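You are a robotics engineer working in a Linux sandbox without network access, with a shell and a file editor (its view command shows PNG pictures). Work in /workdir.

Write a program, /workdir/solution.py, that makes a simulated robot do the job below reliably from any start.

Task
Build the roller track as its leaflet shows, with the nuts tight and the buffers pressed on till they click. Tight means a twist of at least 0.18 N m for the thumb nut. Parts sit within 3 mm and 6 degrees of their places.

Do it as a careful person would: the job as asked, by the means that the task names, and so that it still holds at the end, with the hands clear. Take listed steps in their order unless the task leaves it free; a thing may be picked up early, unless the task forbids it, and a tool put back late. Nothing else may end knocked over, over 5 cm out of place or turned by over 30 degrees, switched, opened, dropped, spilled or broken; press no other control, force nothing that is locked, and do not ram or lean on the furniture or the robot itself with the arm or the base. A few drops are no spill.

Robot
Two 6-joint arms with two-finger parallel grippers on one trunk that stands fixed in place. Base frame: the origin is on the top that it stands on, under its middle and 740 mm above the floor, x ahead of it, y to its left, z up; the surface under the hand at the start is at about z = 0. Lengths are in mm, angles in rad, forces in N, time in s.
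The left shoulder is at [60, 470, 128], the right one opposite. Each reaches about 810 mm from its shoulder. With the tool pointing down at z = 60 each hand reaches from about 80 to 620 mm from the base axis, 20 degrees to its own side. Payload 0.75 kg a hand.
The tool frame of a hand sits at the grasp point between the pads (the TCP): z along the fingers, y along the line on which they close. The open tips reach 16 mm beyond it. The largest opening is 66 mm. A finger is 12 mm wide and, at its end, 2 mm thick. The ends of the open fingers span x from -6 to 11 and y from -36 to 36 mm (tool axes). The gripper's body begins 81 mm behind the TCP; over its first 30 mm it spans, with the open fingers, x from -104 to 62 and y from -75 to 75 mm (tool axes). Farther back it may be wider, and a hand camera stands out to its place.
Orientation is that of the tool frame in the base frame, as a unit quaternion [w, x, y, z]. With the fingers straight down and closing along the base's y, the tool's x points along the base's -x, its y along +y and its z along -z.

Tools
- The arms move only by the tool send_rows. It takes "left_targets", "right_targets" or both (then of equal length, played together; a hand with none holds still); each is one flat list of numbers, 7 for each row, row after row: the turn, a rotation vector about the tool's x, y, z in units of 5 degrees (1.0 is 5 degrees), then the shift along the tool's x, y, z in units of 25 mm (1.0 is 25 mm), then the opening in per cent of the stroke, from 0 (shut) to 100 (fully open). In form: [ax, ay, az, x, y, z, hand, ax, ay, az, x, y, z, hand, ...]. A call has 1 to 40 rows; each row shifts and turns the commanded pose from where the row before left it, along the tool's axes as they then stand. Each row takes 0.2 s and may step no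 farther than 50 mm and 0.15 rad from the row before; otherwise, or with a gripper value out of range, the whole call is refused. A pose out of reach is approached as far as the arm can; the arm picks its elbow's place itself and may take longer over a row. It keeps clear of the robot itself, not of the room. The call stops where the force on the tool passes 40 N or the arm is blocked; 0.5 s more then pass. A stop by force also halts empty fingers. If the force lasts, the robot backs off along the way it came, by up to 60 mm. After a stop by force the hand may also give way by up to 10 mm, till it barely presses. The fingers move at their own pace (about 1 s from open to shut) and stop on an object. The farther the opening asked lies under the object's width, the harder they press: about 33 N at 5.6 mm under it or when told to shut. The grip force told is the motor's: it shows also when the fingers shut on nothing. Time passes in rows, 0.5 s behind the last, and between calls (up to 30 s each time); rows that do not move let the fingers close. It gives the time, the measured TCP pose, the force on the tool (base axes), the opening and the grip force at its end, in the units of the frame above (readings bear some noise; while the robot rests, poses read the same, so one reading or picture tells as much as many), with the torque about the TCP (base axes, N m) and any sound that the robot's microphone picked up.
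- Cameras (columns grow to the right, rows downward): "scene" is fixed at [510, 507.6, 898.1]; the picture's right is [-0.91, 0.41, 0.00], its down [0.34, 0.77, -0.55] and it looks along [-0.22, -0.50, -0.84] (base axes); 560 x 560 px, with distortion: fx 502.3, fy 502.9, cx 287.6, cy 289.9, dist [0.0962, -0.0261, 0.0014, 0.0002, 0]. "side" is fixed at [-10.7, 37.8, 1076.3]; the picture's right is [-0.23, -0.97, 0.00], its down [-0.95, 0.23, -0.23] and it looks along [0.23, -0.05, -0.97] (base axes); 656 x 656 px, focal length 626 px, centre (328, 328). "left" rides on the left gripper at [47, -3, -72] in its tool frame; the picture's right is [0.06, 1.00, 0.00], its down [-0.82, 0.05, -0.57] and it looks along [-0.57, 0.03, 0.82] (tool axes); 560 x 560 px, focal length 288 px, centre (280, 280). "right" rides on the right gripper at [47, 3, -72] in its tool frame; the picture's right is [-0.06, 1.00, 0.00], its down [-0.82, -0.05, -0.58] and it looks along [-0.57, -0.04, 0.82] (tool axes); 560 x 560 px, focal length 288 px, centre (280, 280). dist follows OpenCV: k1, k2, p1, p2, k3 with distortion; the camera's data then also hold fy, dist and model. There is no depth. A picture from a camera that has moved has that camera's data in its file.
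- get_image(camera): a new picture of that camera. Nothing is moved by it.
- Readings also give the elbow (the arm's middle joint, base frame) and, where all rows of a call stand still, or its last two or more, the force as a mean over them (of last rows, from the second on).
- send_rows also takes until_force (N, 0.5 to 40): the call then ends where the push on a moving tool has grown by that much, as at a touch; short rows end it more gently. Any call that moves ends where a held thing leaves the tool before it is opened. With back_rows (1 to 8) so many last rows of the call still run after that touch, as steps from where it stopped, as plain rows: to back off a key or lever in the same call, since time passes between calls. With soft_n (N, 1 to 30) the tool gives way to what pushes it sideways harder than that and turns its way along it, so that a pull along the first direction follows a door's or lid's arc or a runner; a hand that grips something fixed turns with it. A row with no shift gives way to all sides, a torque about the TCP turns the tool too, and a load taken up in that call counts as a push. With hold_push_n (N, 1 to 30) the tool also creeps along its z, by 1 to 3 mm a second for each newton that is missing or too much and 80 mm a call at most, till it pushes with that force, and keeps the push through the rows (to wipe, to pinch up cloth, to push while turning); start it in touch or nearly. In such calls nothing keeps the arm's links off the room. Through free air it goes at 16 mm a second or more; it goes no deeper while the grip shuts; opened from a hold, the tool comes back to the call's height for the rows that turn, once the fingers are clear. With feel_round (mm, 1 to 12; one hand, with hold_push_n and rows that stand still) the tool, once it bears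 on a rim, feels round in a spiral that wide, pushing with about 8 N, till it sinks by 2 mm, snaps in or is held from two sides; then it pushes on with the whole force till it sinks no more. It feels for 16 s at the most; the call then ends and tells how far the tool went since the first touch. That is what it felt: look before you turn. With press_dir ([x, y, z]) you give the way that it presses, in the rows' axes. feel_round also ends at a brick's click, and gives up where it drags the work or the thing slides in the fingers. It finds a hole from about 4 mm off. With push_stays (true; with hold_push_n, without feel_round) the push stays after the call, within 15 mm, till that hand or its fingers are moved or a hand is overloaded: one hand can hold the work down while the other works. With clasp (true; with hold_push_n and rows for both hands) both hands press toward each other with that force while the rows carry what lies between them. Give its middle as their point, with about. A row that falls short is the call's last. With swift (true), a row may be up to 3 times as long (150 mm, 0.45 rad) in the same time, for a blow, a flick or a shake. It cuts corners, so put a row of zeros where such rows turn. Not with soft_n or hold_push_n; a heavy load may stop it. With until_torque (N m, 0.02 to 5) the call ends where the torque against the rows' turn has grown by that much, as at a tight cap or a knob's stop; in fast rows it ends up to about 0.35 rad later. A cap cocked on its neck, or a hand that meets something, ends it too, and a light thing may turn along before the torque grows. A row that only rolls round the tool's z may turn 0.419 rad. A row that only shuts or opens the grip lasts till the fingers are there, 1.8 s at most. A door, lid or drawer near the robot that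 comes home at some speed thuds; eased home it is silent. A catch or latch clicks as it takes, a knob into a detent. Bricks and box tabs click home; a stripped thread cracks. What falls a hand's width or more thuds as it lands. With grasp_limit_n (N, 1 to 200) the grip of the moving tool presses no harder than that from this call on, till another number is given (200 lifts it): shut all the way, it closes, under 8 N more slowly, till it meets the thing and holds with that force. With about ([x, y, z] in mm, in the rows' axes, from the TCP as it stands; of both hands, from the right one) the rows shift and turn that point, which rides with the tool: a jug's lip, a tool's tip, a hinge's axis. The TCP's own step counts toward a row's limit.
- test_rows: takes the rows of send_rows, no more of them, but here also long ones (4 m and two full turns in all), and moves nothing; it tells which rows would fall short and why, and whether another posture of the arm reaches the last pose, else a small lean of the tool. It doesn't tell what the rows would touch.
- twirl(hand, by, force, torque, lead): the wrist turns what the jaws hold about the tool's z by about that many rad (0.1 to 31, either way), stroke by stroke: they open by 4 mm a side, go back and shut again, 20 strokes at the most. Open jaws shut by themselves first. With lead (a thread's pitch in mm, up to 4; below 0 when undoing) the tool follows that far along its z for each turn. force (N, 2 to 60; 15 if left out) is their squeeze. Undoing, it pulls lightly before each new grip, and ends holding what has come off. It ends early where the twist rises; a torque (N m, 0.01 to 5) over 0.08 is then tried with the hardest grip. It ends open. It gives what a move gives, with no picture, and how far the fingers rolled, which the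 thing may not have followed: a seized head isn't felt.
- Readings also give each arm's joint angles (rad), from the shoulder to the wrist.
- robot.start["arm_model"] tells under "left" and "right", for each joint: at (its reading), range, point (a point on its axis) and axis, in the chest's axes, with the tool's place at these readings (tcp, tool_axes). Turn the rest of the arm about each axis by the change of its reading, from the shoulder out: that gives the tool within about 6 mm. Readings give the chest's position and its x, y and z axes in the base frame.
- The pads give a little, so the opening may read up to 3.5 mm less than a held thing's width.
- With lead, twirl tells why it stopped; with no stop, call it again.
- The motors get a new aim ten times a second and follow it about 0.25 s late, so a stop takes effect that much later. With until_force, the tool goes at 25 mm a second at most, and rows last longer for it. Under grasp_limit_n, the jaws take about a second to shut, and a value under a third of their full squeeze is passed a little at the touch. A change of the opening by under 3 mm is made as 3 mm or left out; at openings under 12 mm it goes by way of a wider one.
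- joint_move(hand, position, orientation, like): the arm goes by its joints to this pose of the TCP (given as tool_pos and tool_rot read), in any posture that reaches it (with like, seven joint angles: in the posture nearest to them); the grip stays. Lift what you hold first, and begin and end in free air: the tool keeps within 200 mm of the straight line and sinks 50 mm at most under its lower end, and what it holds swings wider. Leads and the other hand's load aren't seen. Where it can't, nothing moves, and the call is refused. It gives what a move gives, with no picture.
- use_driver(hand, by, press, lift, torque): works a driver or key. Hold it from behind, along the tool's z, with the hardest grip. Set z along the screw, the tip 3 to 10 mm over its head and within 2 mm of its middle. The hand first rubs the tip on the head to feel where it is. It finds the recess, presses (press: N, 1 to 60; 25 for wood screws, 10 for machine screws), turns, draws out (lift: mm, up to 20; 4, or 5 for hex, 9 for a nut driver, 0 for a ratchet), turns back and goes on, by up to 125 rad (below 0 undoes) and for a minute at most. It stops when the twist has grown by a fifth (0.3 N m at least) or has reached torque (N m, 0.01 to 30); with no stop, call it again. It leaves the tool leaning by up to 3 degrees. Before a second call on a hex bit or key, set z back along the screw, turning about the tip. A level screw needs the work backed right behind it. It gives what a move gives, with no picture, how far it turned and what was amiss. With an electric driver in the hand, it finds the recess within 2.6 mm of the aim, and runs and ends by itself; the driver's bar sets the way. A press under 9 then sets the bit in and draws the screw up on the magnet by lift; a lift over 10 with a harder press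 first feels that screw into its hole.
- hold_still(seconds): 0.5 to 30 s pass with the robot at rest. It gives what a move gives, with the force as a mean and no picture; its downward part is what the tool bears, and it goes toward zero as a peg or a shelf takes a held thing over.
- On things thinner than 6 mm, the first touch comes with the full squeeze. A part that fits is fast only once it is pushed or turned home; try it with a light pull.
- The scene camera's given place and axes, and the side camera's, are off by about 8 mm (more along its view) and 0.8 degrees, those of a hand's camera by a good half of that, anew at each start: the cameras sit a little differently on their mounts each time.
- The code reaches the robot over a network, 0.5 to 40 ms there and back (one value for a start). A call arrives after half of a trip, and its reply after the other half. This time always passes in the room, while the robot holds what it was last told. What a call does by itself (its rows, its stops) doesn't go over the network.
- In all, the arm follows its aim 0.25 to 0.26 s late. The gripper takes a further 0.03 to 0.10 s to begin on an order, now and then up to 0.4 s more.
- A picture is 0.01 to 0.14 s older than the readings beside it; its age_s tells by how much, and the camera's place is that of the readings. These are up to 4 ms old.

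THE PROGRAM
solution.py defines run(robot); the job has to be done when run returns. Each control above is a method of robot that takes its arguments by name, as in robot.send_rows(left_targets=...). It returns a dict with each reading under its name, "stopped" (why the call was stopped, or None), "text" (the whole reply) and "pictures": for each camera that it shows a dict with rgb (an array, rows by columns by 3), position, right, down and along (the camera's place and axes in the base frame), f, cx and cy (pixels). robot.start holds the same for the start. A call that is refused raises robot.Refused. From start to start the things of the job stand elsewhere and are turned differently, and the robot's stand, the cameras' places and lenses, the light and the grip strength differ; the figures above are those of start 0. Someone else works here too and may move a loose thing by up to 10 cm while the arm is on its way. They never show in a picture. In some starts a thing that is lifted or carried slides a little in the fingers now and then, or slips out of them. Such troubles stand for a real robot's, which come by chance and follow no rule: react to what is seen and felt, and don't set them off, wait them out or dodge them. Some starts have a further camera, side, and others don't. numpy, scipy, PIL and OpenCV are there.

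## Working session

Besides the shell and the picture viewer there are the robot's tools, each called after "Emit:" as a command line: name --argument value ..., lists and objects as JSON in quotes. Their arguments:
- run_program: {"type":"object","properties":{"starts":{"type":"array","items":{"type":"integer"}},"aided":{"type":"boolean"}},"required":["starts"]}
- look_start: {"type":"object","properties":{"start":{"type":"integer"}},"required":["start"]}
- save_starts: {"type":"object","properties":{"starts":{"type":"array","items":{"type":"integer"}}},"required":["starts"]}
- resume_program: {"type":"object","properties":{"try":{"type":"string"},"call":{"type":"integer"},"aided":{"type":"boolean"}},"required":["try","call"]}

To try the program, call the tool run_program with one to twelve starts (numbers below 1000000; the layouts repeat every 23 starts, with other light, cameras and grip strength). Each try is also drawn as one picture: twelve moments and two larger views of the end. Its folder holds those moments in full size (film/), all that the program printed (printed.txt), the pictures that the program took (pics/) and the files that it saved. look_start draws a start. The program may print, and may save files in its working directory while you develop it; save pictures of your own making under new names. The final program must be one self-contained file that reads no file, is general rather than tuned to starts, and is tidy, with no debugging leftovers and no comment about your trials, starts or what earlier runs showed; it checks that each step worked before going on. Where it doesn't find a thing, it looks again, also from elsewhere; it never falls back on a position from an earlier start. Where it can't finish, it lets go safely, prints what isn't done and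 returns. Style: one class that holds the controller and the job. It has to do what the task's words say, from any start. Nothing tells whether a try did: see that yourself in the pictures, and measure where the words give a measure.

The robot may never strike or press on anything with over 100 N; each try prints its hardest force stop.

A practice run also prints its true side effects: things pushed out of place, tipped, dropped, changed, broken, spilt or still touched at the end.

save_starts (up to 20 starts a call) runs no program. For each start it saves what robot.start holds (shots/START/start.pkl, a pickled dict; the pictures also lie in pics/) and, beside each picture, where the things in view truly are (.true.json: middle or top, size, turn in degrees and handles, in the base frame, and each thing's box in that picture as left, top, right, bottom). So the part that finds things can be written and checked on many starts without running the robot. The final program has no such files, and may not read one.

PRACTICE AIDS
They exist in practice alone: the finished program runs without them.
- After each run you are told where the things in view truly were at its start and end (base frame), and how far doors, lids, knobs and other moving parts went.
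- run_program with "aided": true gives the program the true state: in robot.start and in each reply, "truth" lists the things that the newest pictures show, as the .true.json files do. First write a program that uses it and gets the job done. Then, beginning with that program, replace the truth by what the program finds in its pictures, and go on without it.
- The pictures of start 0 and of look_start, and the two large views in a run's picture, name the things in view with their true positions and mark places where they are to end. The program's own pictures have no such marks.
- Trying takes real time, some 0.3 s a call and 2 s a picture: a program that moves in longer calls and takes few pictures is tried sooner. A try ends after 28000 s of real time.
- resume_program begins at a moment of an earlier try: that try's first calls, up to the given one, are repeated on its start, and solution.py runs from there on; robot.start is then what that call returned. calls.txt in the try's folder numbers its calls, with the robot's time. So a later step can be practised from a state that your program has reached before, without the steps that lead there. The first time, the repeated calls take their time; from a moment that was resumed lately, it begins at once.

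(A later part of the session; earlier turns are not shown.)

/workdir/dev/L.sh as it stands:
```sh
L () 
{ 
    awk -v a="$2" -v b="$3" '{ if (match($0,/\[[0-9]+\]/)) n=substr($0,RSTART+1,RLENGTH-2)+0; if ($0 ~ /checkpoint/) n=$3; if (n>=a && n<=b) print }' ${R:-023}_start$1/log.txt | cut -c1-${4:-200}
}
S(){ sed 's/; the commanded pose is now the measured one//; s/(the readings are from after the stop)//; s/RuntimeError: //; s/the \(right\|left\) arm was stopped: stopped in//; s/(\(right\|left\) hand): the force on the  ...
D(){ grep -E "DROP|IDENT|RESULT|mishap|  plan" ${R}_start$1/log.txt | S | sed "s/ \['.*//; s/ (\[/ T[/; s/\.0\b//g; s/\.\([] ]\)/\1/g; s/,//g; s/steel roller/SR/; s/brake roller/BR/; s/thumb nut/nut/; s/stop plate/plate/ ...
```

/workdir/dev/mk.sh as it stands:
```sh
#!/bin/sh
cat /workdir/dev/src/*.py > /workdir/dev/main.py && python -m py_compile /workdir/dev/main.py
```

```bash
cd /workdir/runs; . ../dev/L.sh; R=030; for s in 163 169; do echo == $s; D $s 110 | awk '{k=$0; gsub(/\[[0-9]+\]/,"",k); gsub(/[-0-9.]+/,"",k); c[k]++; if (c[k]<=3 || $0 ~ /RESULT|DROP/) print; if ($0 ~ /RESULT/) delete c}' | sed -n '/RESULT plate/,$p' | head -70; done
```

```text
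== 163
 RESULT plate FAILED a stop plate couldn't be fitted
 plan rail at [429 -71 9] right 1.3 tilt 0 direct
 ! [574] the rail lies differently than planned for
 plan rail at [408 -15 9] right 1.6 tilt 0 direct
 DROP [589] rail row 5 from [353 -30 131]
 ! [589] dropped
 [596] I rail 0.91/132 [446 -23 11] up [-0 1 0] T[445 -22 11] 90)
 ! [596] no way to bring the rail
 [602] I rail 0.91/123 [454 -25 3] up [ 0.1 -0.9 -0.4] T[445 -22 11] 90)
 ! [602] no way to bring the rail
 [608] I rail 0.91/123 [453 -25 2] up [ 0.1 -0.9 -0.4] T[445 -22 11] 90)
 ! [608] no way to bring the rail
 [614] I rail 0.90/122 [454 -25 2] up [ 0.1 -0.9 -0.4] T[445 -22 11] 90)
 RESULT rail FAILED a rail couldn't be fitted
 plan rail at [475 -79 9] right 1.5 tilt 0 direct
 DROP [676] rail row 6 from [436 -58 90]
 ! [676] dropped
 [684] I rail 0.94/132 [478 -82 9] up [-0 -0 1] T[477 -80 9] 180)
 plan rail at [478 -82 9] right 1.7 tilt 0 direct
 DROP [699] rail row 9 from [258 -41 105]
 ! [699] dropped
 [707] I rail 0.83/117 [280 -61 89] up [ 0.3 0.9 -0.3] T[292 -41 65] 86)
 plan rail at [280 -61 89] left 9.5 tilt 90 via [ 90 120 16]
 ! [710] the rail isn't where it was
 [717] I rail 0.89/100 [444 -22 11] up [0 1 0] T[442 -22 11] 90)
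 plan rail at [444 -22 11] right 11.2 tilt 90 via [135 150 16]
 ! [724] the rail can't be set down as it is held
 plan rail at [441 -26 39] right 8 tilt 90 via [ 90 -225 21]
 ! [734] the rail isn't where it was
 [742] I rail 0.96/94 [ 102 -231 10] up [ 0 1 -0] T[102 -233 11] 90)
 plan rail at [ 102 -231 10] right 11.2 tilt 90 via [ 90 135 16]
 ! [753] the rail can't be set down as it is held
 plan rail at [ 102 -231 50] right 9.6 tilt 90 via [ 90 -225 21]
 ! [761] the rail isn't where it was
 [768] I rail 0.96/95 [ 101 -233 10] up [ 0 1 -0] T[101 -234 11] 90)
 plan rail at [ 101 -233 10] right 11.3 tilt 90 via [ 90 135 16]
 ! [776] the rail can't be set down as it is held
 [793] I rail 0.92/141 [ 100 -233 10] up [0 1 0] T[100 -235 11] 90)
 plan rail at [ 100 -233 10] right 10.4 tilt 90 via [135 150 16]
 RESULT rail FAILED the frame can't be found
 plan nut at [ 335 -425 9] right 0.9 tilt 0 direct
 ! [815] the right arm was stopped: out of reach
 plan nut at [ 335 -425 9] right 0.9 tilt 0 direct
 DROP [827] nut row 9 from [ 382 -320 107]
 ! [827] dropped
 [835] I nut 0.88/59 [ 358 -412 9] up [-0 -0 1] T[360 -412 9] 0)
 plan nut at [ 358 -412 9] right 0.9 tilt 0 direct
 DROP [845] nut row 3 from [ 372 -273 131]
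 ! [845] dropped
 [851] I nut 0.92/58 [ 375 -373 9] up [ 0 -0 1] T[376 -373 9] 0)
 RESULT nut ok
 plan nut at [ 240 -405 9] right 5.6 tilt 12 via [105 75 9]
 DROP [893] nut row 10 from [164 -13 108]
 ! [893] dropped
 [901] I nut 0.84/66 [ 258 -137 11] up [-0.8 -0 0.6] T[359 -120 85] 0)
 plan nut at [ 258 -137 11] right 6.7 tilt 36 via [120 -60 9]
 DROP [913] nut row 5 from [ 233 -125 110]
 ! [913] dropped
 [921] I nut 0.84/65 [ 260 -149 12] up [-1 -0 -0] T[359 -120 85] 0)
 ! [921] no way to bring the nut
 [927] I nut 0.82/66 [ 260 -148 12] up [-1 -0 -0] T[359 -120 85] 0)
 ! [927] no way to bring the nut
 plan nut at [ 260 -148 11] left 12.3 tilt 122 via [ 90 120 13]
 ! [936] the nut lies differently than planned for
 plan nut at [ 611 -390 9] right 5.8 tilt 12 via [105 60 9]
 ! [950] the right arm has no clear way
 ! [950] the right arm has no clear way
 ! [950] the right arm has no clear way
 RESULT nut FAILED a thumb nut couldn't be fitted
 plan nut at [ 609 -389 25] right 5.1 tilt 11 via [105 60 9]
== 169
 RESULT plate ok
 plan rail at [416 -26 9] right 1.7 tilt 0 direct
 ! [570] the rail lies differently than planned for
 plan rail at [427 -28 9] right 1.5 tilt 10 direct
 DROP [591] rail row 0 from [340 -64 100]
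 ! [591] dropped
 [599] I rail 0.95/86 [400 -60 9] up [-0 -0 1] T[394 -62 9] 180)
 ! [599] no way to bring the rail
 [605] I rail 0.95/82 [400 -60 9] up [-0 -0 1] T[394 -62 9] 180)
 plan rail at [400 -60 9] right 5.3 tilt 10 direct
 DROP [615] rail row 6 from [368 -61 172]
 ! [615] dropped
 [622] I rail 0.95/115 [428 -63 -10] up [-0 0.9 -0.5] T[404 -61 11] 90)
 ! [622] no way to bring the rail
 [628] I rail 0.83/100 [412 -60 9] up [ 0 1 -0.1] T[404 -61 11] 90)
 plan rail at [412 -60 9] right 11.5 tilt 90 via [ 90 180 16]
 ! [635] the rail can't be set down as it is held
 plan rail at [409 -62 36] right 9.1 tilt 90 via [ 90 -210 21]
 ! [644] the rail isn't where it was
 [652] I rail 0.94/49 [ 105 -202 11] up [-0 1 -0] T[98 -203 11] 90)
 plan rail at [ 105 -202 11] right 10.2 tilt 90 via [ 90 180 16]
 ! [659] the rail can't be set down as it is held
 ! [659] no way to bring the rail
 RESULT rail FAILED a rail couldn't be fitted
 plan rail at [468 -63 9] right 1.6 tilt 10 direct
 DROP [682] rail row 9 from [234 -60 100]
 ! [682] dropped
 [690] I rail 0.93/139 [295 -60 49] up [-0.1 0 -1 ] T[289 -61 49] 9)
 ! [690] no way to bring the rail
 [696] I rail 0.94/139 [295 -60 49] up [-0.1 0 -1 ] T[289 -61 49] 9)
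 ! [696] no way to bring the rail
 [702] I rail 0.93/139 [295 -60 49] up [-0.1 0 -1 ] T[289 -61 49] 9)
 ! [702] no way to bring the rail
 RESULT rail FAILED a rail couldn't be fitted
 plan nut at [ 271 -305 9] right 1 tilt 0 direct
 DROP [772] nut row 5 from [ 320 -236 128]
 ! [772] dropped
 [779] I nut 0.89/63 [ 269 -304 9] up [-0 -0 1] T[109 -135 9] 0)
 plan nut at [ 269 -304 9] right 1 tilt 0 direct
 DROP [789] nut row 6 from [ 308 -256 128]
 ! [789] dropped
 [796] I nut 0.89/59 [ 275 -298 9] up [ 0 -0 1] T[109 -135 9] 0)
 plan nut at [ 275 -298 9] right 1 tilt 0 direct
 RESULT nut ok
 plan nut at [164 -75 9] left 1.2 tilt 0 direct
 DROP [837] nut row 11 from [212 -57 73]
 ! [837] dropped
 [845] I nut 0.87/61 [201 -62 59] up [-0 0 1] T[195 -62 59] 0)
 plan nut at [201 -62 59] left 1.2 tilt 0 direct
 DROP [856] nut row 12 from [259 -37 85]
 ! [856] dropped
 [866] I nut 0.76/57 [234 -4 10] up [ 0 -0 -1] T[229 -5 9] 180)
 ! [866] no way to bring the nut
 [874] I nut 0.77/56 [234 -4 10] up [ 0 -0 -1] T[229 -5 9] 180)
 ! [874] no way to bring the nut
 [882] I nut 0.76/57 [234 -4 10] up [ 0 0 -1] T[229 -5 9] 180)
 ! [882] no way to bring the nut
 [937] I nut 0.78/44 [234 -5 11] up [-0 0 -1] T[229 -5 9] 180)
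 [944] I nut 0.77/62 [259 6 123] up [-0.2 -0.9 0.4] T[229 -5 9] 180)
 RESULT nut FAILED a thumb nut couldn't be fitted
 plan nut at [ 115 -135 9] right 0.9 tilt 0 direct
 DROP [969] nut row 7 from [ 210 -154 108]
 ! [969] dropped
 [977] I nut 0.77/64 [ 182 -143 13] up [-1 0 0] T[176 -143 13] 90)
 plan nut at [ 182 -143 13] right 11.1 tilt 135 via [90 60 13]
 plan nut at [104 -67 9] right 0.9 tilt 0 direct
 ! [1013] the nut or the frame has shifted
 plan nut at [ 212 -161 89] right 5.2 tilt 16 via [103 -68 10]
 DROP [1016] nut row 0 from [ 212 -160 104]
 ! [1016] dropped
```

```bash
cd /workdir/dev; cat src/5_finding.py
```

```text
    # ---- calibration

    def look(self, hand, masked=True):
        arm = self.arms[hand]
        picture = self.robot.get_image(camera=hand)["pictures"][hand]
        view = make_view(picture, arm.camera, self.reading[hand + "_grip_width"] if masked else None, arm.wood)
        view.hand, view.joints = hand, self.joints(hand)
        view.pose = self.tool(hand) @ arm.camera
        return view

    def find_mount(self, hand):
        """Find the camera's place on the hand from the fingers' edges at two openings."""
        arm = self.arms[hand]
        pose, doubt = inv(arm.mount), arm.mount_doubt
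        for gap in (STROKE, 30):
            self.send(hand, [], gap, rest=1)
            view, outline = self.look(hand, masked=False), finger_outline(self.reading[hand + "_grip_width"])
            fit = locate(view, outline, pose, doubt, tries=3000)
            fit = refine(view, outline, pose, doubt, fit.pose, rounds=((2, 0.6), (2, 0.5)))
            if fit.score > 0.7:
                pose, doubt = fit.pose, inv(inv(doubt) + 2 * fit.information)
        arm.mount, arm.mount_doubt = inv(pose), doubt + np.diag([0.1, 0.05, 0.15, 5e-4, 5e-4, 5e-4]) ** 2
        self.adopt(self.errors)
        self.send(hand, [], STROKE, rest=1)

    def expect(self, view, frame):
        """The frame's pose in a view by the present errors, and how it changes with each of them."""
        def predict(errors):
            offsets, camera, stand = self.model(view.hand, errors)
            return (inv(stand @ forward(view.hand, view.joints + offsets) @ camera)
                    @ frame @ twist([*errors[36:38], 0, 0, 0, errors[38]]))

        pose = predict(self.errors)
        return pose, np.transpose([untwist(inv(pose) @ predict(self.errors + 1e-4 * one)) / 1e-4 for one in np.eye(39)])

    def adjust(self, views, frame):
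        """Fit both arms' errors and the frame's place to all views of it. Gives their covariance."""
        prior = np.diag(([0.02, 0.015, 0.015, 0.06, 0.025, 0.06] + [1] * 6 + [1.5] * 3 + [0.007] * 3) * 2
                        + [25, 25, 0.1]) ** 2
        prior[6:12, 6:12], prior[24:30, 24:30] = self.arms["left"].mount_doubt, self.arms["right"].mount_doubt
        for settled in (False, False, True):
            information, pull = inv(prior), -inv(prior) @ self.errors
            for view in views:
                pose, effect = self.expect(view, frame)
                miss = untwist(inv(pose) @ view.fit.pose)
                weight = inv(inv(view.fit.information + 1e-6 * np.eye(6)) + spread([0.15] * 3 + [6e-4] * 3, inv(pose)))
                weight /= max(1, settled * miss @ weight @ miss / 15)
                information += effect.T @ weight @ effect
                pull += effect.T @ weight @ miss
            self.adopt(self.errors + np.linalg.solve(information, pull))
        self.frame = frame @ twist([*self.errors[36:38], 0, 0, 0, self.errors[38]])
        return inv(information)

    def vantage(self, hand, point, yaw, pitch, roll, away):
        """A pose from which the camera sees a point, as near to the asked one as the arm reaches safely."""
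        clearance = self.gauge(hand, STROKE, berth=35)
        home = (np.array([250, -300 * SIDE[hand], 0]) - point) * (1, 1, 0)
        changes = grid(range(0, 300, 15), range(0, 40, 8), range(0, 80, 20), range(-150, 151, 50))
        for back, less, rise, swing in changes[np.argsort(abs(changes) @ (1, 3, 1.5, 2), kind="stable")]:
            pose = turn(Z * (yaw + swing) * DEG) @ turn(Y * (pitch - less) * DEG) @ turn(X * roll * DEG) @ DOWN
            pose = shift(point + home / norm(home) * back + Z * rise) @ pose @ shift(0.42 * away, 0, -0.9 * away)
            if self.room(hand, pose) > 0.02 and clearance(self.posture(hand, pose)) > 10:
                return pose
        raise RuntimeError(f"the {hand} arm can't get a view")

    def heading(self, hand, point):
        return np.arctan2(*(point - SHOULDER[hand])[1::-1]) / DEG

    def spot_frame(self, view, error):
        """Search a whole view for the frame; error is how far off the camera's pose may be, in mm."""
        fits = []
        for guess in frame_guesses(view):
            pose = inv(view.pose) @ guess
            doubt = (spread([8, 8, 0.1, 1e-3, 1e-3, 0.04], np.eye(4))
                     + spread([error] * 3 + [error / 170] * 3, inv(pose)))
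            fits.append(locate(view, FRAME, pose, doubt, tries=3000))
        fits = [fit for fit in fits if fit.score > 0.72 and fit.count > 150]
        return max(fits, key=lambda fit: fit.score, default=None)

    def find_frame(self, hands, error):
        for hand, point, yaw in itertools.product(hands, ((230, -40), (200, 60), (260, -140)), (0, 40)):
            self.park(OTHER[hand])
            self.travel(hand, self.vantage(hand, np.r_[point, 40], yaw * SIDE[hand], 25, 0, 210), STROKE)
            view = self.look(hand)
            fit = self.spot_frame(view, error)
            if fit:
                return upright(view.pose @ fit.pose)
        raise RuntimeError("the frame can't be found")

    def calibrate(self):
        """Learn each arm's true geometry from eight views of the frame. Gives the views, or None if they disagree."""
        frame = self.find_frame(("right", "left"), 5)
        views, self.errors[36:] = [], 0
        doubt = self.adjust(views, frame)
        for hand in ("right", "left"):
            self.park(OTHER[hand])
            side, middle = SIDE[hand], self.frame[:3, 3] + 40 * Z
            out = self.heading(hand, middle) * side
            for yaw, pitch, roll, away, beyond in (
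                    (0, 30, 0, 200, -30), (-20, 5, 15, 130, -40), (10, 20, 25, 130, 40), (out - 60, 20, 10, 150, -70),
                    (out, 25, 0, 190, 0), (out, 0, 0, 130, -20), (out + 50, 10, -15, 140, -50),
                    (out + 50, 20, 25, 130, 30)):
                self.travel(hand, self.vantage(hand, middle + Y * beyond * side, yaw * side, pitch, roll * side, away))
                self.send(hand, [], rest=1)
                view = self.look(hand)
                pose, effect = self.expect(view, frame)
                fit = locate(view, FRAME, pose, 1.5 * effect @ doubt @ effect.T + np.diag([0.3] * 3 + [1e-3] * 3) ** 2,
                             tries=3000)
                view.fit = refine(view, FRAME, fit.pose, 100 * np.eye(6), fit.pose, rounds=((3, 1), (2, 0.6)))
                if view.fit.score > 0.72:
                    views.append(view)
                    doubt = self.adjust(views, frame)
            if sum(view.hand == hand for view in views) < 6:
                return None
        for view in views:
            view.pose = self.tool(view.hand, view.joints) @ self.arms[view.hand].camera
        for hand, arm in self.arms.items():
            arm.wood = np.median([view.wood for view in views if view.hand == hand], 0)
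        return views

    # ---- finding the parts

    def assembly(self):
        """The frame with what is fitted to it, as one shape. A roller's ends tell nothing, as it slides lengthwise."""
        return joined([(FRAME, np.eye(4))] + [(ROLLER_SIDES if "roller" in part.name else part.kind.shape, part.seat)
                                              for part in self.parts if part.done])

    def blockers(self, view, without=None, loose=False):
        """Shapes that may hide something in a view, posed in the camera's axes: all, or all but the assembly."""
        things = [(grown(part.kind.shape, 2.5 if part.hand else 0), self.place(part)) for part in self.parts
                  if part is not without and not part.lost and not (loose and part.done)]
        if not loose:
            things += [(FRAME, self.frame)] + [part.holder for part in self.parts if part.holder]
        return [(shape, inv(view.pose) @ pose) for shape, pose in things]

    def fit_part(self, view, name, pose, sigmas, without=None, doubt=0.):
        """Fit a part near a pose that is known to these deviations along and about the base's axes, and a doubt."""
        kind, others = KINDS[name], self.blockers(view, without)
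        if name in HOLDERS and not (without and without.holder) and pose[2, 3] < kind.rests[0][1] + 3:
            others.append((HOLDERS[name], inv(view.pose) @ pose))
        fit = (relocate if without else locate)(view, kind.shape, inv(view.pose) @ pose,
                                                spread(sigmas, inv(facing(pose))) + doubt, others)
        share = 0.3 if without and fit.score > 0.72 else 0.7
        least = 0.55 if without and name in HOLDERS else 0.62        # a flat part's inner edges hardly show
        fit.good = (fit.score > least and fit.count >= 24 and (fit.ends > 0.45 or kind.shape.high[0] < 50)
                    and colour_share(view, kind, fit.pose, others) > share)
        fit.evidence = hole_evidence(view, fit.pose, others) if name == "buffer" else 0.
        fit.range, fit.pose = norm(fit.pose[:3, 3]), view.pose @ fit.pose
        return fit

    def weigh(self, part, fits):
        """Add up what fits tell about a buffer's two ends, and turn it round if they speak for that."""
        part.evidence += sum(fit.evidence * (fit.pose[:3, 2] @ part.pose[:3, 2]) for fit in fits)
        if part.evidence < 0:
            part.evidence = -part.evidence
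            self.put(part, part.pose @ END_OVER)

    def fits_there(self, kind, pose, without=None, margin=-5):
        """Whether a part could be at a pose without running into what is known."""
        balls, own = apply(pose, kind.balls[:, :3]), without and HOLDERS.get(without.name)
        return all((distance(shape, apply(inv(at), balls)) - kind.balls[:, 3]).min() > margin
                   for shape, at in self.things(without) if shape is not TRAY and shape is not own)

    def sightings(self, view, name, rests, without=None):
        """All good fits in a view of a kind of part that lies in one of these ways, and isn't something else."""
        kind, fits = KINDS[name], []
        for lying, height, size, heights in rests:
            for spot in blobs(from_above(view, kind.colour, heights)[0], size):
                pose = shift(Z * height) @ spot @ lying
                if self.on_table(pose[:3, 3]) and self.fits_there(kind, pose, without):
                    swing = np.clip(3 / size[0], 0.02, 0.12) if size[0] > size[1] else 1e-3
                    fits.append(self.fit_part(view, name, pose, [3, 3, 0.6, 0.004, 0.004, swing], without))
        return [fit for fit in fits if fit.good]

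    def rummage(self, view, part):
        """Plain fits in a view of a part that has fallen on something and may lie in any way."""
        kind, others = part.kind, self.blockers(view, part)
        known = [carried(self.place(other), other.kind.balls) for other in self.parts if not other.lost]
        known += [carried(self.frame, FRAME_BALLS)] * (kind.colour in ("grey", "black"))
        poses = (pose for pose in tumbled_guesses(view, kind, np.vstack(known)) if self.on_table(pose[:3, 3]))
        fits = [Record(pose=inv(view.pose) @ pose) for pose in itertools.islice(poses, 60)]
        doubt = np.diag([4, 4, 4, *np.minimum(8 / norm(kind.shape.high * (1 - np.eye(3)), axis=1), 0.3)]) ** 2
        for keep in (16, 8, 6):
            depths = [np.r_[inv(fit.pose)[:3, 3] / 25, 0, 0, 0] for fit in fits]
            fits = sorted((locate(view, kind.shape, fit.pose, doubt + np.outer(depth, depth), others)
                           for fit, depth in zip(fits, depths)),
                          key=lambda fit: -worth(fit) * colour_share(view, kind, fit.pose, others) ** 0.5)[:keep]
        fits = [self.fit_part(view, part.name, view.pose @ fit.pose, [3, 3, 5, 0.1, 0.1, 0.1], part) for fit in fits]
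        return [fit for fit in fits if fit.good and fit.score > 0.66 and self.fits_there(kind, fit.pose, part)]

    def on_table(self, point):
        shape, pose = self.fixtures["leaflet"]
        local = apply(inv(pose), point)
        return point[0] > -40 and point[1] < 420 and not (local[0] > -5 and abs(local[1]) < 215 and shape is LEAFLET)

    def find_leaflet(self, views):
        """Fit the leaflet's board, starting from where its white foot meets the table."""
        fits = []
        for view in views:
            white = from_above(view, "white", (0,))[0] & (MAP[..., 0] > 470) & (MAP[..., 0] < 620)
            white = cv2.morphologyEx(white.astype(np.uint8), cv2.MORPH_OPEN, np.ones((9, 2), np.uint8)) > 0
            white &= abs(MAP[..., 1] + 90) < 300
            rows = np.flatnonzero(white.any(1))
            if len(rows) > 60:
                foot = MAP[rows, white[rows].argmax(1)]
                for y in (foot[:, 1].min() + 215, foot[:, 1].max() - 215):
                    pose = shift(np.percentile(foot[:, 0], 30), y, 0) @ LEAFLET_LEAN
                    fit = locate(view, LEAFLET, inv(view.pose) @ pose,
                                 spread([5, 10, 0.5, 0.003, 0.01, 0.04], inv(facing(pose))), self.blockers(view),
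                                 tries=1500)
                    fits.append((fit.score * min(fit.count, 80) * (fit.score > 0.6), view.pose @ fit.pose))
        merit, pose = max(fits, key=FIRST, default=(0, None))
        if merit > 25:
            self.fixtures["leaflet"] = LEAFLET, pose

    def find_walls(self, views):
        """The walls to the right and ahead stand where the table's wood is last seen."""
        wood, covered = np.sum([from_above(view, "wood", (0,)) for view in views], 0)
        right = MAP[:, 0, 1][wood[:, 150:].sum(1) > 0.4 * covered[:, 150:].sum(1) + 20].min(initial=-585)
        ahead = MAP[0, :, 0][wood[:220].sum(0) > 0.4 * covered[:220].sum(0) + 10].max(initial=690)
        self.fixtures["walls"] = walls(right, ahead), np.eye(4)

    def glance(self, point, yaw=0, pitch=18, away=215):
        """A view from well above of the table round a point, by the hand that is nearer or is carrying something."""
        point = np.r_[point[:2], 0]
        hand = min(SIDE, key=lambda hand: (self.arms[hand].load is None, norm(point - SHOULDER[hand])))
        self.park(OTHER[hand])
        self.travel(hand, self.vantage(hand, point, self.heading(hand, point) + yaw, pitch, 0, away),
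                    None if self.arms[hand].load else STROKE)
        return self.look(hand)

    def glances(self, wishes):
        """Glance after glance, leaving out those that the arm can't get to."""
        for wish in wishes:
            with contextlib.suppress(*self.mishaps):
                yield self.glance(*wish)

    def take_stock(self, views):
        """List the parts that these views show. Tells whether they are all there."""
        self.parts = []
        self.fixtures.pop("tray", None)
        unseen = self.fixtures.pop("unseen")
        for name in sorted(KINDS, key=lambda name: -KINDS[name].rests[0][2][0]):
            fits = [fit for view in views for fit in self.sightings(view, name, KINDS[name].rests)]
            for _ in range(KINDS[name].count):
                if fits:
                    groups = [[fit for fit in fits if norm(fit.pose[:, 3] - one.pose[:, 3]) < 14] for one in fits]
                    group = max(groups, key=lambda group: sum(fit.score - 0.5 for fit in group))
                    best = max(group, key=lambda fit: worth(fit) / fit.range ** 0.2)
                    part = new_part(name, best.pose)
                    self.weigh(part, group)
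                    self.parts.append(part)
                    fits = [fit for fit in fits if distance(KINDS[name].shape,
                                                            apply(inv(best.pose), fit.pose[None, :3, 3]))[0] > 4]
        racked = [part.pose for part in self.parts if "roller" in part.name and part.pose[2, 3] > 18]
        if racked:
            self.fixtures["tray"] = TRAY, shift(*np.mean(racked, 0)[:2, 3], 0) @ facing(upright(racked[0]))
        self.fixtures["unseen"] = unseen
        return len(self.parts) == sum(kind.count for kind in KINDS.values())

    def survey(self, views):
        """Look over the table till all parts are found, from other sides where some are missing."""
        for yaw in (0, 60, -60):
            views += self.glances((point, yaw) for point in LOOKOUTS)
            self.find_leaflet(views)
            self.find_walls(views)
            if self.take_stock(views):
                break
        del self.fixtures["unseen"]

    def identify(self, view, part):
        """How a lost part lies, if a view shows it. A closer look from the side decides between the guesses."""
        likely = self.sightings(view, part.name, part.kind.rests + part.kind.falls, part)
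        likely.append(self.fit_part(view, part.name, self.place(part), [2, 2, 2, 0.03, 0.03, 0.03], part))
        likely = sorted((fit for fit in likely if fit.good), key=worth)[-8:]
        guesses = [(worth(fit) + 0.15, fit) for fit in likely] + [(worth(fit), fit) for fit in self.rummage(view, part)]
        found = guesses[:len(likely)]
        for closer in self.glances((fit.pose[:, 3], 0, -8, 160) for _, fit in sorted(guesses, key=FIRST)[-1:]):
            for merit, fit in guesses:
                again = self.fit_part(closer, part.name, fit.pose, [1, 1, 0.5] + [0.004] * 3, part, 3 * fit.doubt)
                moved = norm((again.pose - fit.pose)[:, 3])
                found += [(merit + worth(again) - 0.03 * moved, again)] * bool(again.good and moved < 20)
        return max(found, key=FIRST, default=(0, None))[1]

    def search(self, part):
        """Look for a part that isn't where it was: first there, then all over the table."""
        last = self.place(part)[:2, 3]
        points = sorted(LOOKOUTS, key=lambda point: norm(point - last))
        for view in self.glances([(last, 0), (last, 50), *((point, yaw) for yaw in (0, -50) for point in points)]):
            best = self.identify(view, part)
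            if best:
                part.lost, part.evidence, part.doubt = False, 0., 3 * best.doubt
                self.put(part, best.pose)
                self.weigh(part, [best])
                if part.holder and abs(best.pose[2, 3] - part.holder[1][2, 3]) < 4 and best.pose[2, 2] > 0.98:
                    part.holder = part.holder[0], best.pose
                return
        raise LookupError(f"the {part.name} can't be found")

    def find_hole(self, part):
        """Look at a buffer from several sides, till it is plain which end has the hole."""
        point = part.pose[:3, 3]
        ahead = point - min(SHOULDER.values(), key=lambda shoulder: norm(point - shoulder))
        along = (np.arctan2(*part.pose[1::-1, 2]) - np.arctan2(*ahead[1::-1])) / DEG
        yaws = sorted((along + np.array([0, 180, 30, 210, -30, 150]) + 180) % 360 - 180, key=abs)
        for view in self.glances((point, yaw, -8, 150) for yaw in yaws[::2] + yaws[1::2] if part.evidence < 0.7):
            if in_sight(view, apply(inv(view.pose) @ part.pose, part.kind.skin), self.blockers(view, part)).all():
                self.sense_part(view, part)

    def search_frame(self):
        """Look for the frame from above, all round where it was."""
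        for view in self.glances((self.frame[:2, 3], yaw) for yaw in (0, 50, -50)):
            steps = sorted(grid(*[range(-100, 101, 25)] * 2, [0]), key=norm)
            guesses = [upright(self.frame) @ shift(step) for step in steps]
            for guess in (guesses[0], *frame_guesses(view), *guesses[1:]):
                pose = inv(view.pose) @ guess
                doubt = spread([10, 10, 0.1, 2e-4, 2e-4, 0.08], np.eye(4)) + spread([0.6] * 3 + [0.003] * 3, inv(pose))
                fit = locate(view, self.assembly(), pose, doubt, self.blockers(view, loose=True), tries=3000)
                if fit.score > 0.72 and fit.count > 100:
                    self.frame, self.frame_lost = view.pose @ fit.pose, False
                    return
        raise LookupError("the frame can't be found")
```

```bash
cd /workdir/runs; . ../dev/L.sh; R=030; for s in 163 164 169 176; do echo == $s; D $s 110 | awk '{k=$0; gsub(/\[[0-9]+\]/,"",k); gsub(/[-0-9.]+/,"",k); c[k]++; if (c[k]<=2 || $0 ~ /RESULT|DROP/) print; if ($0 ~ /RESULT/) delete c}' | grep -n "" | tail -14; done; cat ../dev/t60.py; cat ../dev/mkdev.sh
```

```text
== 163
109: plan nut at [ 609 -389 25] right 4.6 tilt 11 via [120 -60 9]
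110: ! [950] the right arm has no clear way
111: RESULT nut FAILED a thumb nut couldn't be fitted
112: plan flag at [ 424 -444 66] right 0.4 tilt 0 direct
113: ! [950] the right arm has no clear way
114: plan flag at [ 424 -444 66] right 0.4 tilt 0 direct
115: ! [950] the right arm has no clear way
116: ! [953] the flag isn't where it was
117:(2 none)  [963] I flag 0.97/26 [ 416 -449 65] up [-0 -0 1] T[421 -448 66] 5)
118: DROP [965] nut row 9 from [ 400 -452 164]
119: ! [965] dropped
120: DROP [968] nut row 17 from [ 407 -454 168]
121: ! [968] dropped
122: RESULT flag FAILED a flag couldn't be fitted
== 164
115: plan nut at [332 105 64] left 6.4 tilt 36 via [150 90 9]
116: ! [1271] the nut isn't where it was
117: [1280] I nut 0.73/67 [ 436 -213 9] up [-0 -0 -1] None
118: ! [1280] no way to bring the nut
119: ! [1286] no way to bring the nut
120: RESULT nut FAILED a thumb nut couldn't be fitted
121: plan flag at [ 515 -429 65] right 0.4 tilt 0 direct
122: DROP [1351] flag row 4 from [ 487 -412 137]
123: ! [1351] dropped
124: [1357] I flag 0.89/97 [ 430 -457 2] up [ 0 1 -0] None
125: ! [1357] no way to bring the flag
126: [1363] I flag 0.88/97 [ 430 -457 2] up [ 0 1 -0] None
127: ! [1363] no way to bring the flag
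128: RESULT flag FAILED a flag couldn't be fitted
== 169
124: ! [1122] no way to bring the nut
125: [1129] I nut 0.78/67 [ 172 -208 10] up [-0 -0 -1] None
126: ! [1129] no way to bring the nut
127: [1135] I nut 0.81/67 [ 172 -208 10] up [-0 -0 -1] None
128: [1189] I nut 0.79/67 [ 172 -208 10] up [ 0 -0 -1] None
129: RESULT nut FAILED a thumb nut couldn't be fitted
130: plan flag at [ 402 -531 66] right 0.5 tilt 0 direct
131: DROP [1200] flag row 7 from [ 415 -341 158]
132: ! [1200] dropped
133: [1207] I flag 0.91/97 [ 459 -223 1] up [ 0 -1 -0] None
134: ! [1207] no way to bring the flag
135: [1213] I flag 0.91/97 [ 459 -223 2] up [ 0 -1 -0] None
136: ! [1213] no way to bring the flag
137: RESULT flag FAILED a flag couldn't be fitted
== 176
114: [1072] I nut 0.79/66 [121 69 9] up [ 0 0 -1] None
115: ! [1072] no way to bring the nut
116: [1080] I nut 0.81/66 [121 70 10] up [-0 0 -1] None
117: ! [1080] no way to bring the nut
118: [1088] I nut 0.81/66 [121 69 10] up [ 0 0 -1] None
119: RESULT nut FAILED a thumb nut couldn't be fitted
120: plan flag at [ 370 -574 66] right 0.6 tilt 0 direct
121: DROP [1140] flag row 12 from [ 370 -385 132]
122: ! [1140] dropped
123: [1147] I flag 0.92/96 [ 395 -357 2] up [-0 -1 0] None
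124: ! [1147] no way to bring the flag
125: [1153] I flag 0.91/96 [ 395 -357 1] up [-0 -1 0] None
126: ! [1153] no way to bring the flag
127: RESULT flag FAILED a flag couldn't be fitted
"""t60 name part|grip PREFIX... : rerun sense_part / sense_grip on saved views; error against truth in the part's axes"""
from harness import *
import harness,re
harness.log=lambda *a:None
name,what=sys.argv[1:3];rows=[]
for run in sorted(r for p in sys.argv[3:] for r in glob.glob(f'/workdir/runs/{p}*')):
    if not os.path.exists(run+'/log.txt'): continue
    cur=None;run_=os.path.basename(run)
    for l in open(run+'/log.txt'):
        m=re.match(r'== checkpoint \d+ .*cpu=\d+ (.*)',l)
        if m: cur=m[1]
        m=re.match(r'\s+\[(\d+)\] %s \d'%what,l)
        if m and cur==name:
            v,b=load_view(run_,int(m[1]));T=[t for t in v.truth or [] if name.split()[-1] in t['name']]
            c=[p for p in b.parts if p.name==name and not p.done and (p.hand is not None)==(what=='grip')]
            if not T or not c: continue
            p=min(c,key=lambda p:norm(b.place(p)[:3,3]-b.tool(v.hand)[:3,3]));before=b.place(p)
            t=min((np.array(t['centre']) for t in T),key=lambda t:norm(t-before[:3,3]))
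            try:
                if what=='grip': f=TrackBuilder.sense_grip(b,v,p)
                else:
                    got=[];o=b.fit_part;b.fit_part=lambda *a,**k:(got.append(o(*a,**k)),got[-1])[1]
                    try: b.sense_part(v,p)
                    finally: f=got[-1]
                ok=1
            except RuntimeError: ok=0
            e0,e1=apply(inv(before),t),apply(inv(b.place(p)),t);rows.append([*e0,*e1,f.score,f.ends,ok])
            d=six(inv(before)@b.place(p));rows[-1]+=[*d]
            if not ok or norm(d)>float(os.environ.get('E',3)): print(run_[1:].replace('_start',' '),m[1],ok,e0.round(),e1.round(),d[3:],'%.2f/%d ends %.2f'%(f.score,f.count,f.ends))
r=np.array(rows);print(len(r),'rms before',np.sqrt((r[:,:3]**2).mean(0)),'after',np.sqrt((r[:,3:6]**2).mean(0)),'med',np.median(abs(r[:,3:6]),0),'score',np.percentile(r[:,6],[0,10,50]),'ends',np.percentile(r[:,7],[0,10,50]))
print('jump med',np.median(abs(r[:,9:]),0),'90%',np.percentile(abs(r[:,9:]),90,axis=0))
# self-contained build with logging
cd /workdir/dev; sh mk.sh
python - <<'P'
m=open('main.py').read();m=m[:m.index('def run(robot)')]
h=open('harness.py').read();h=h[:h.index('def load_view')].replace('import main\nfrom main import *\n','').replace('getattr(main,n)','globals()[n]').replace('getattr(main,sh)','globals()[sh]').replace("'main.py' in f.filename","f.lineno<%d"%m.count('\n'))
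open('../solution.py','w').write(m+h+'''
def run(robot):
    b=Dev(Proxy(robot));b.build();b.checkpoint('end')
''')
P
```

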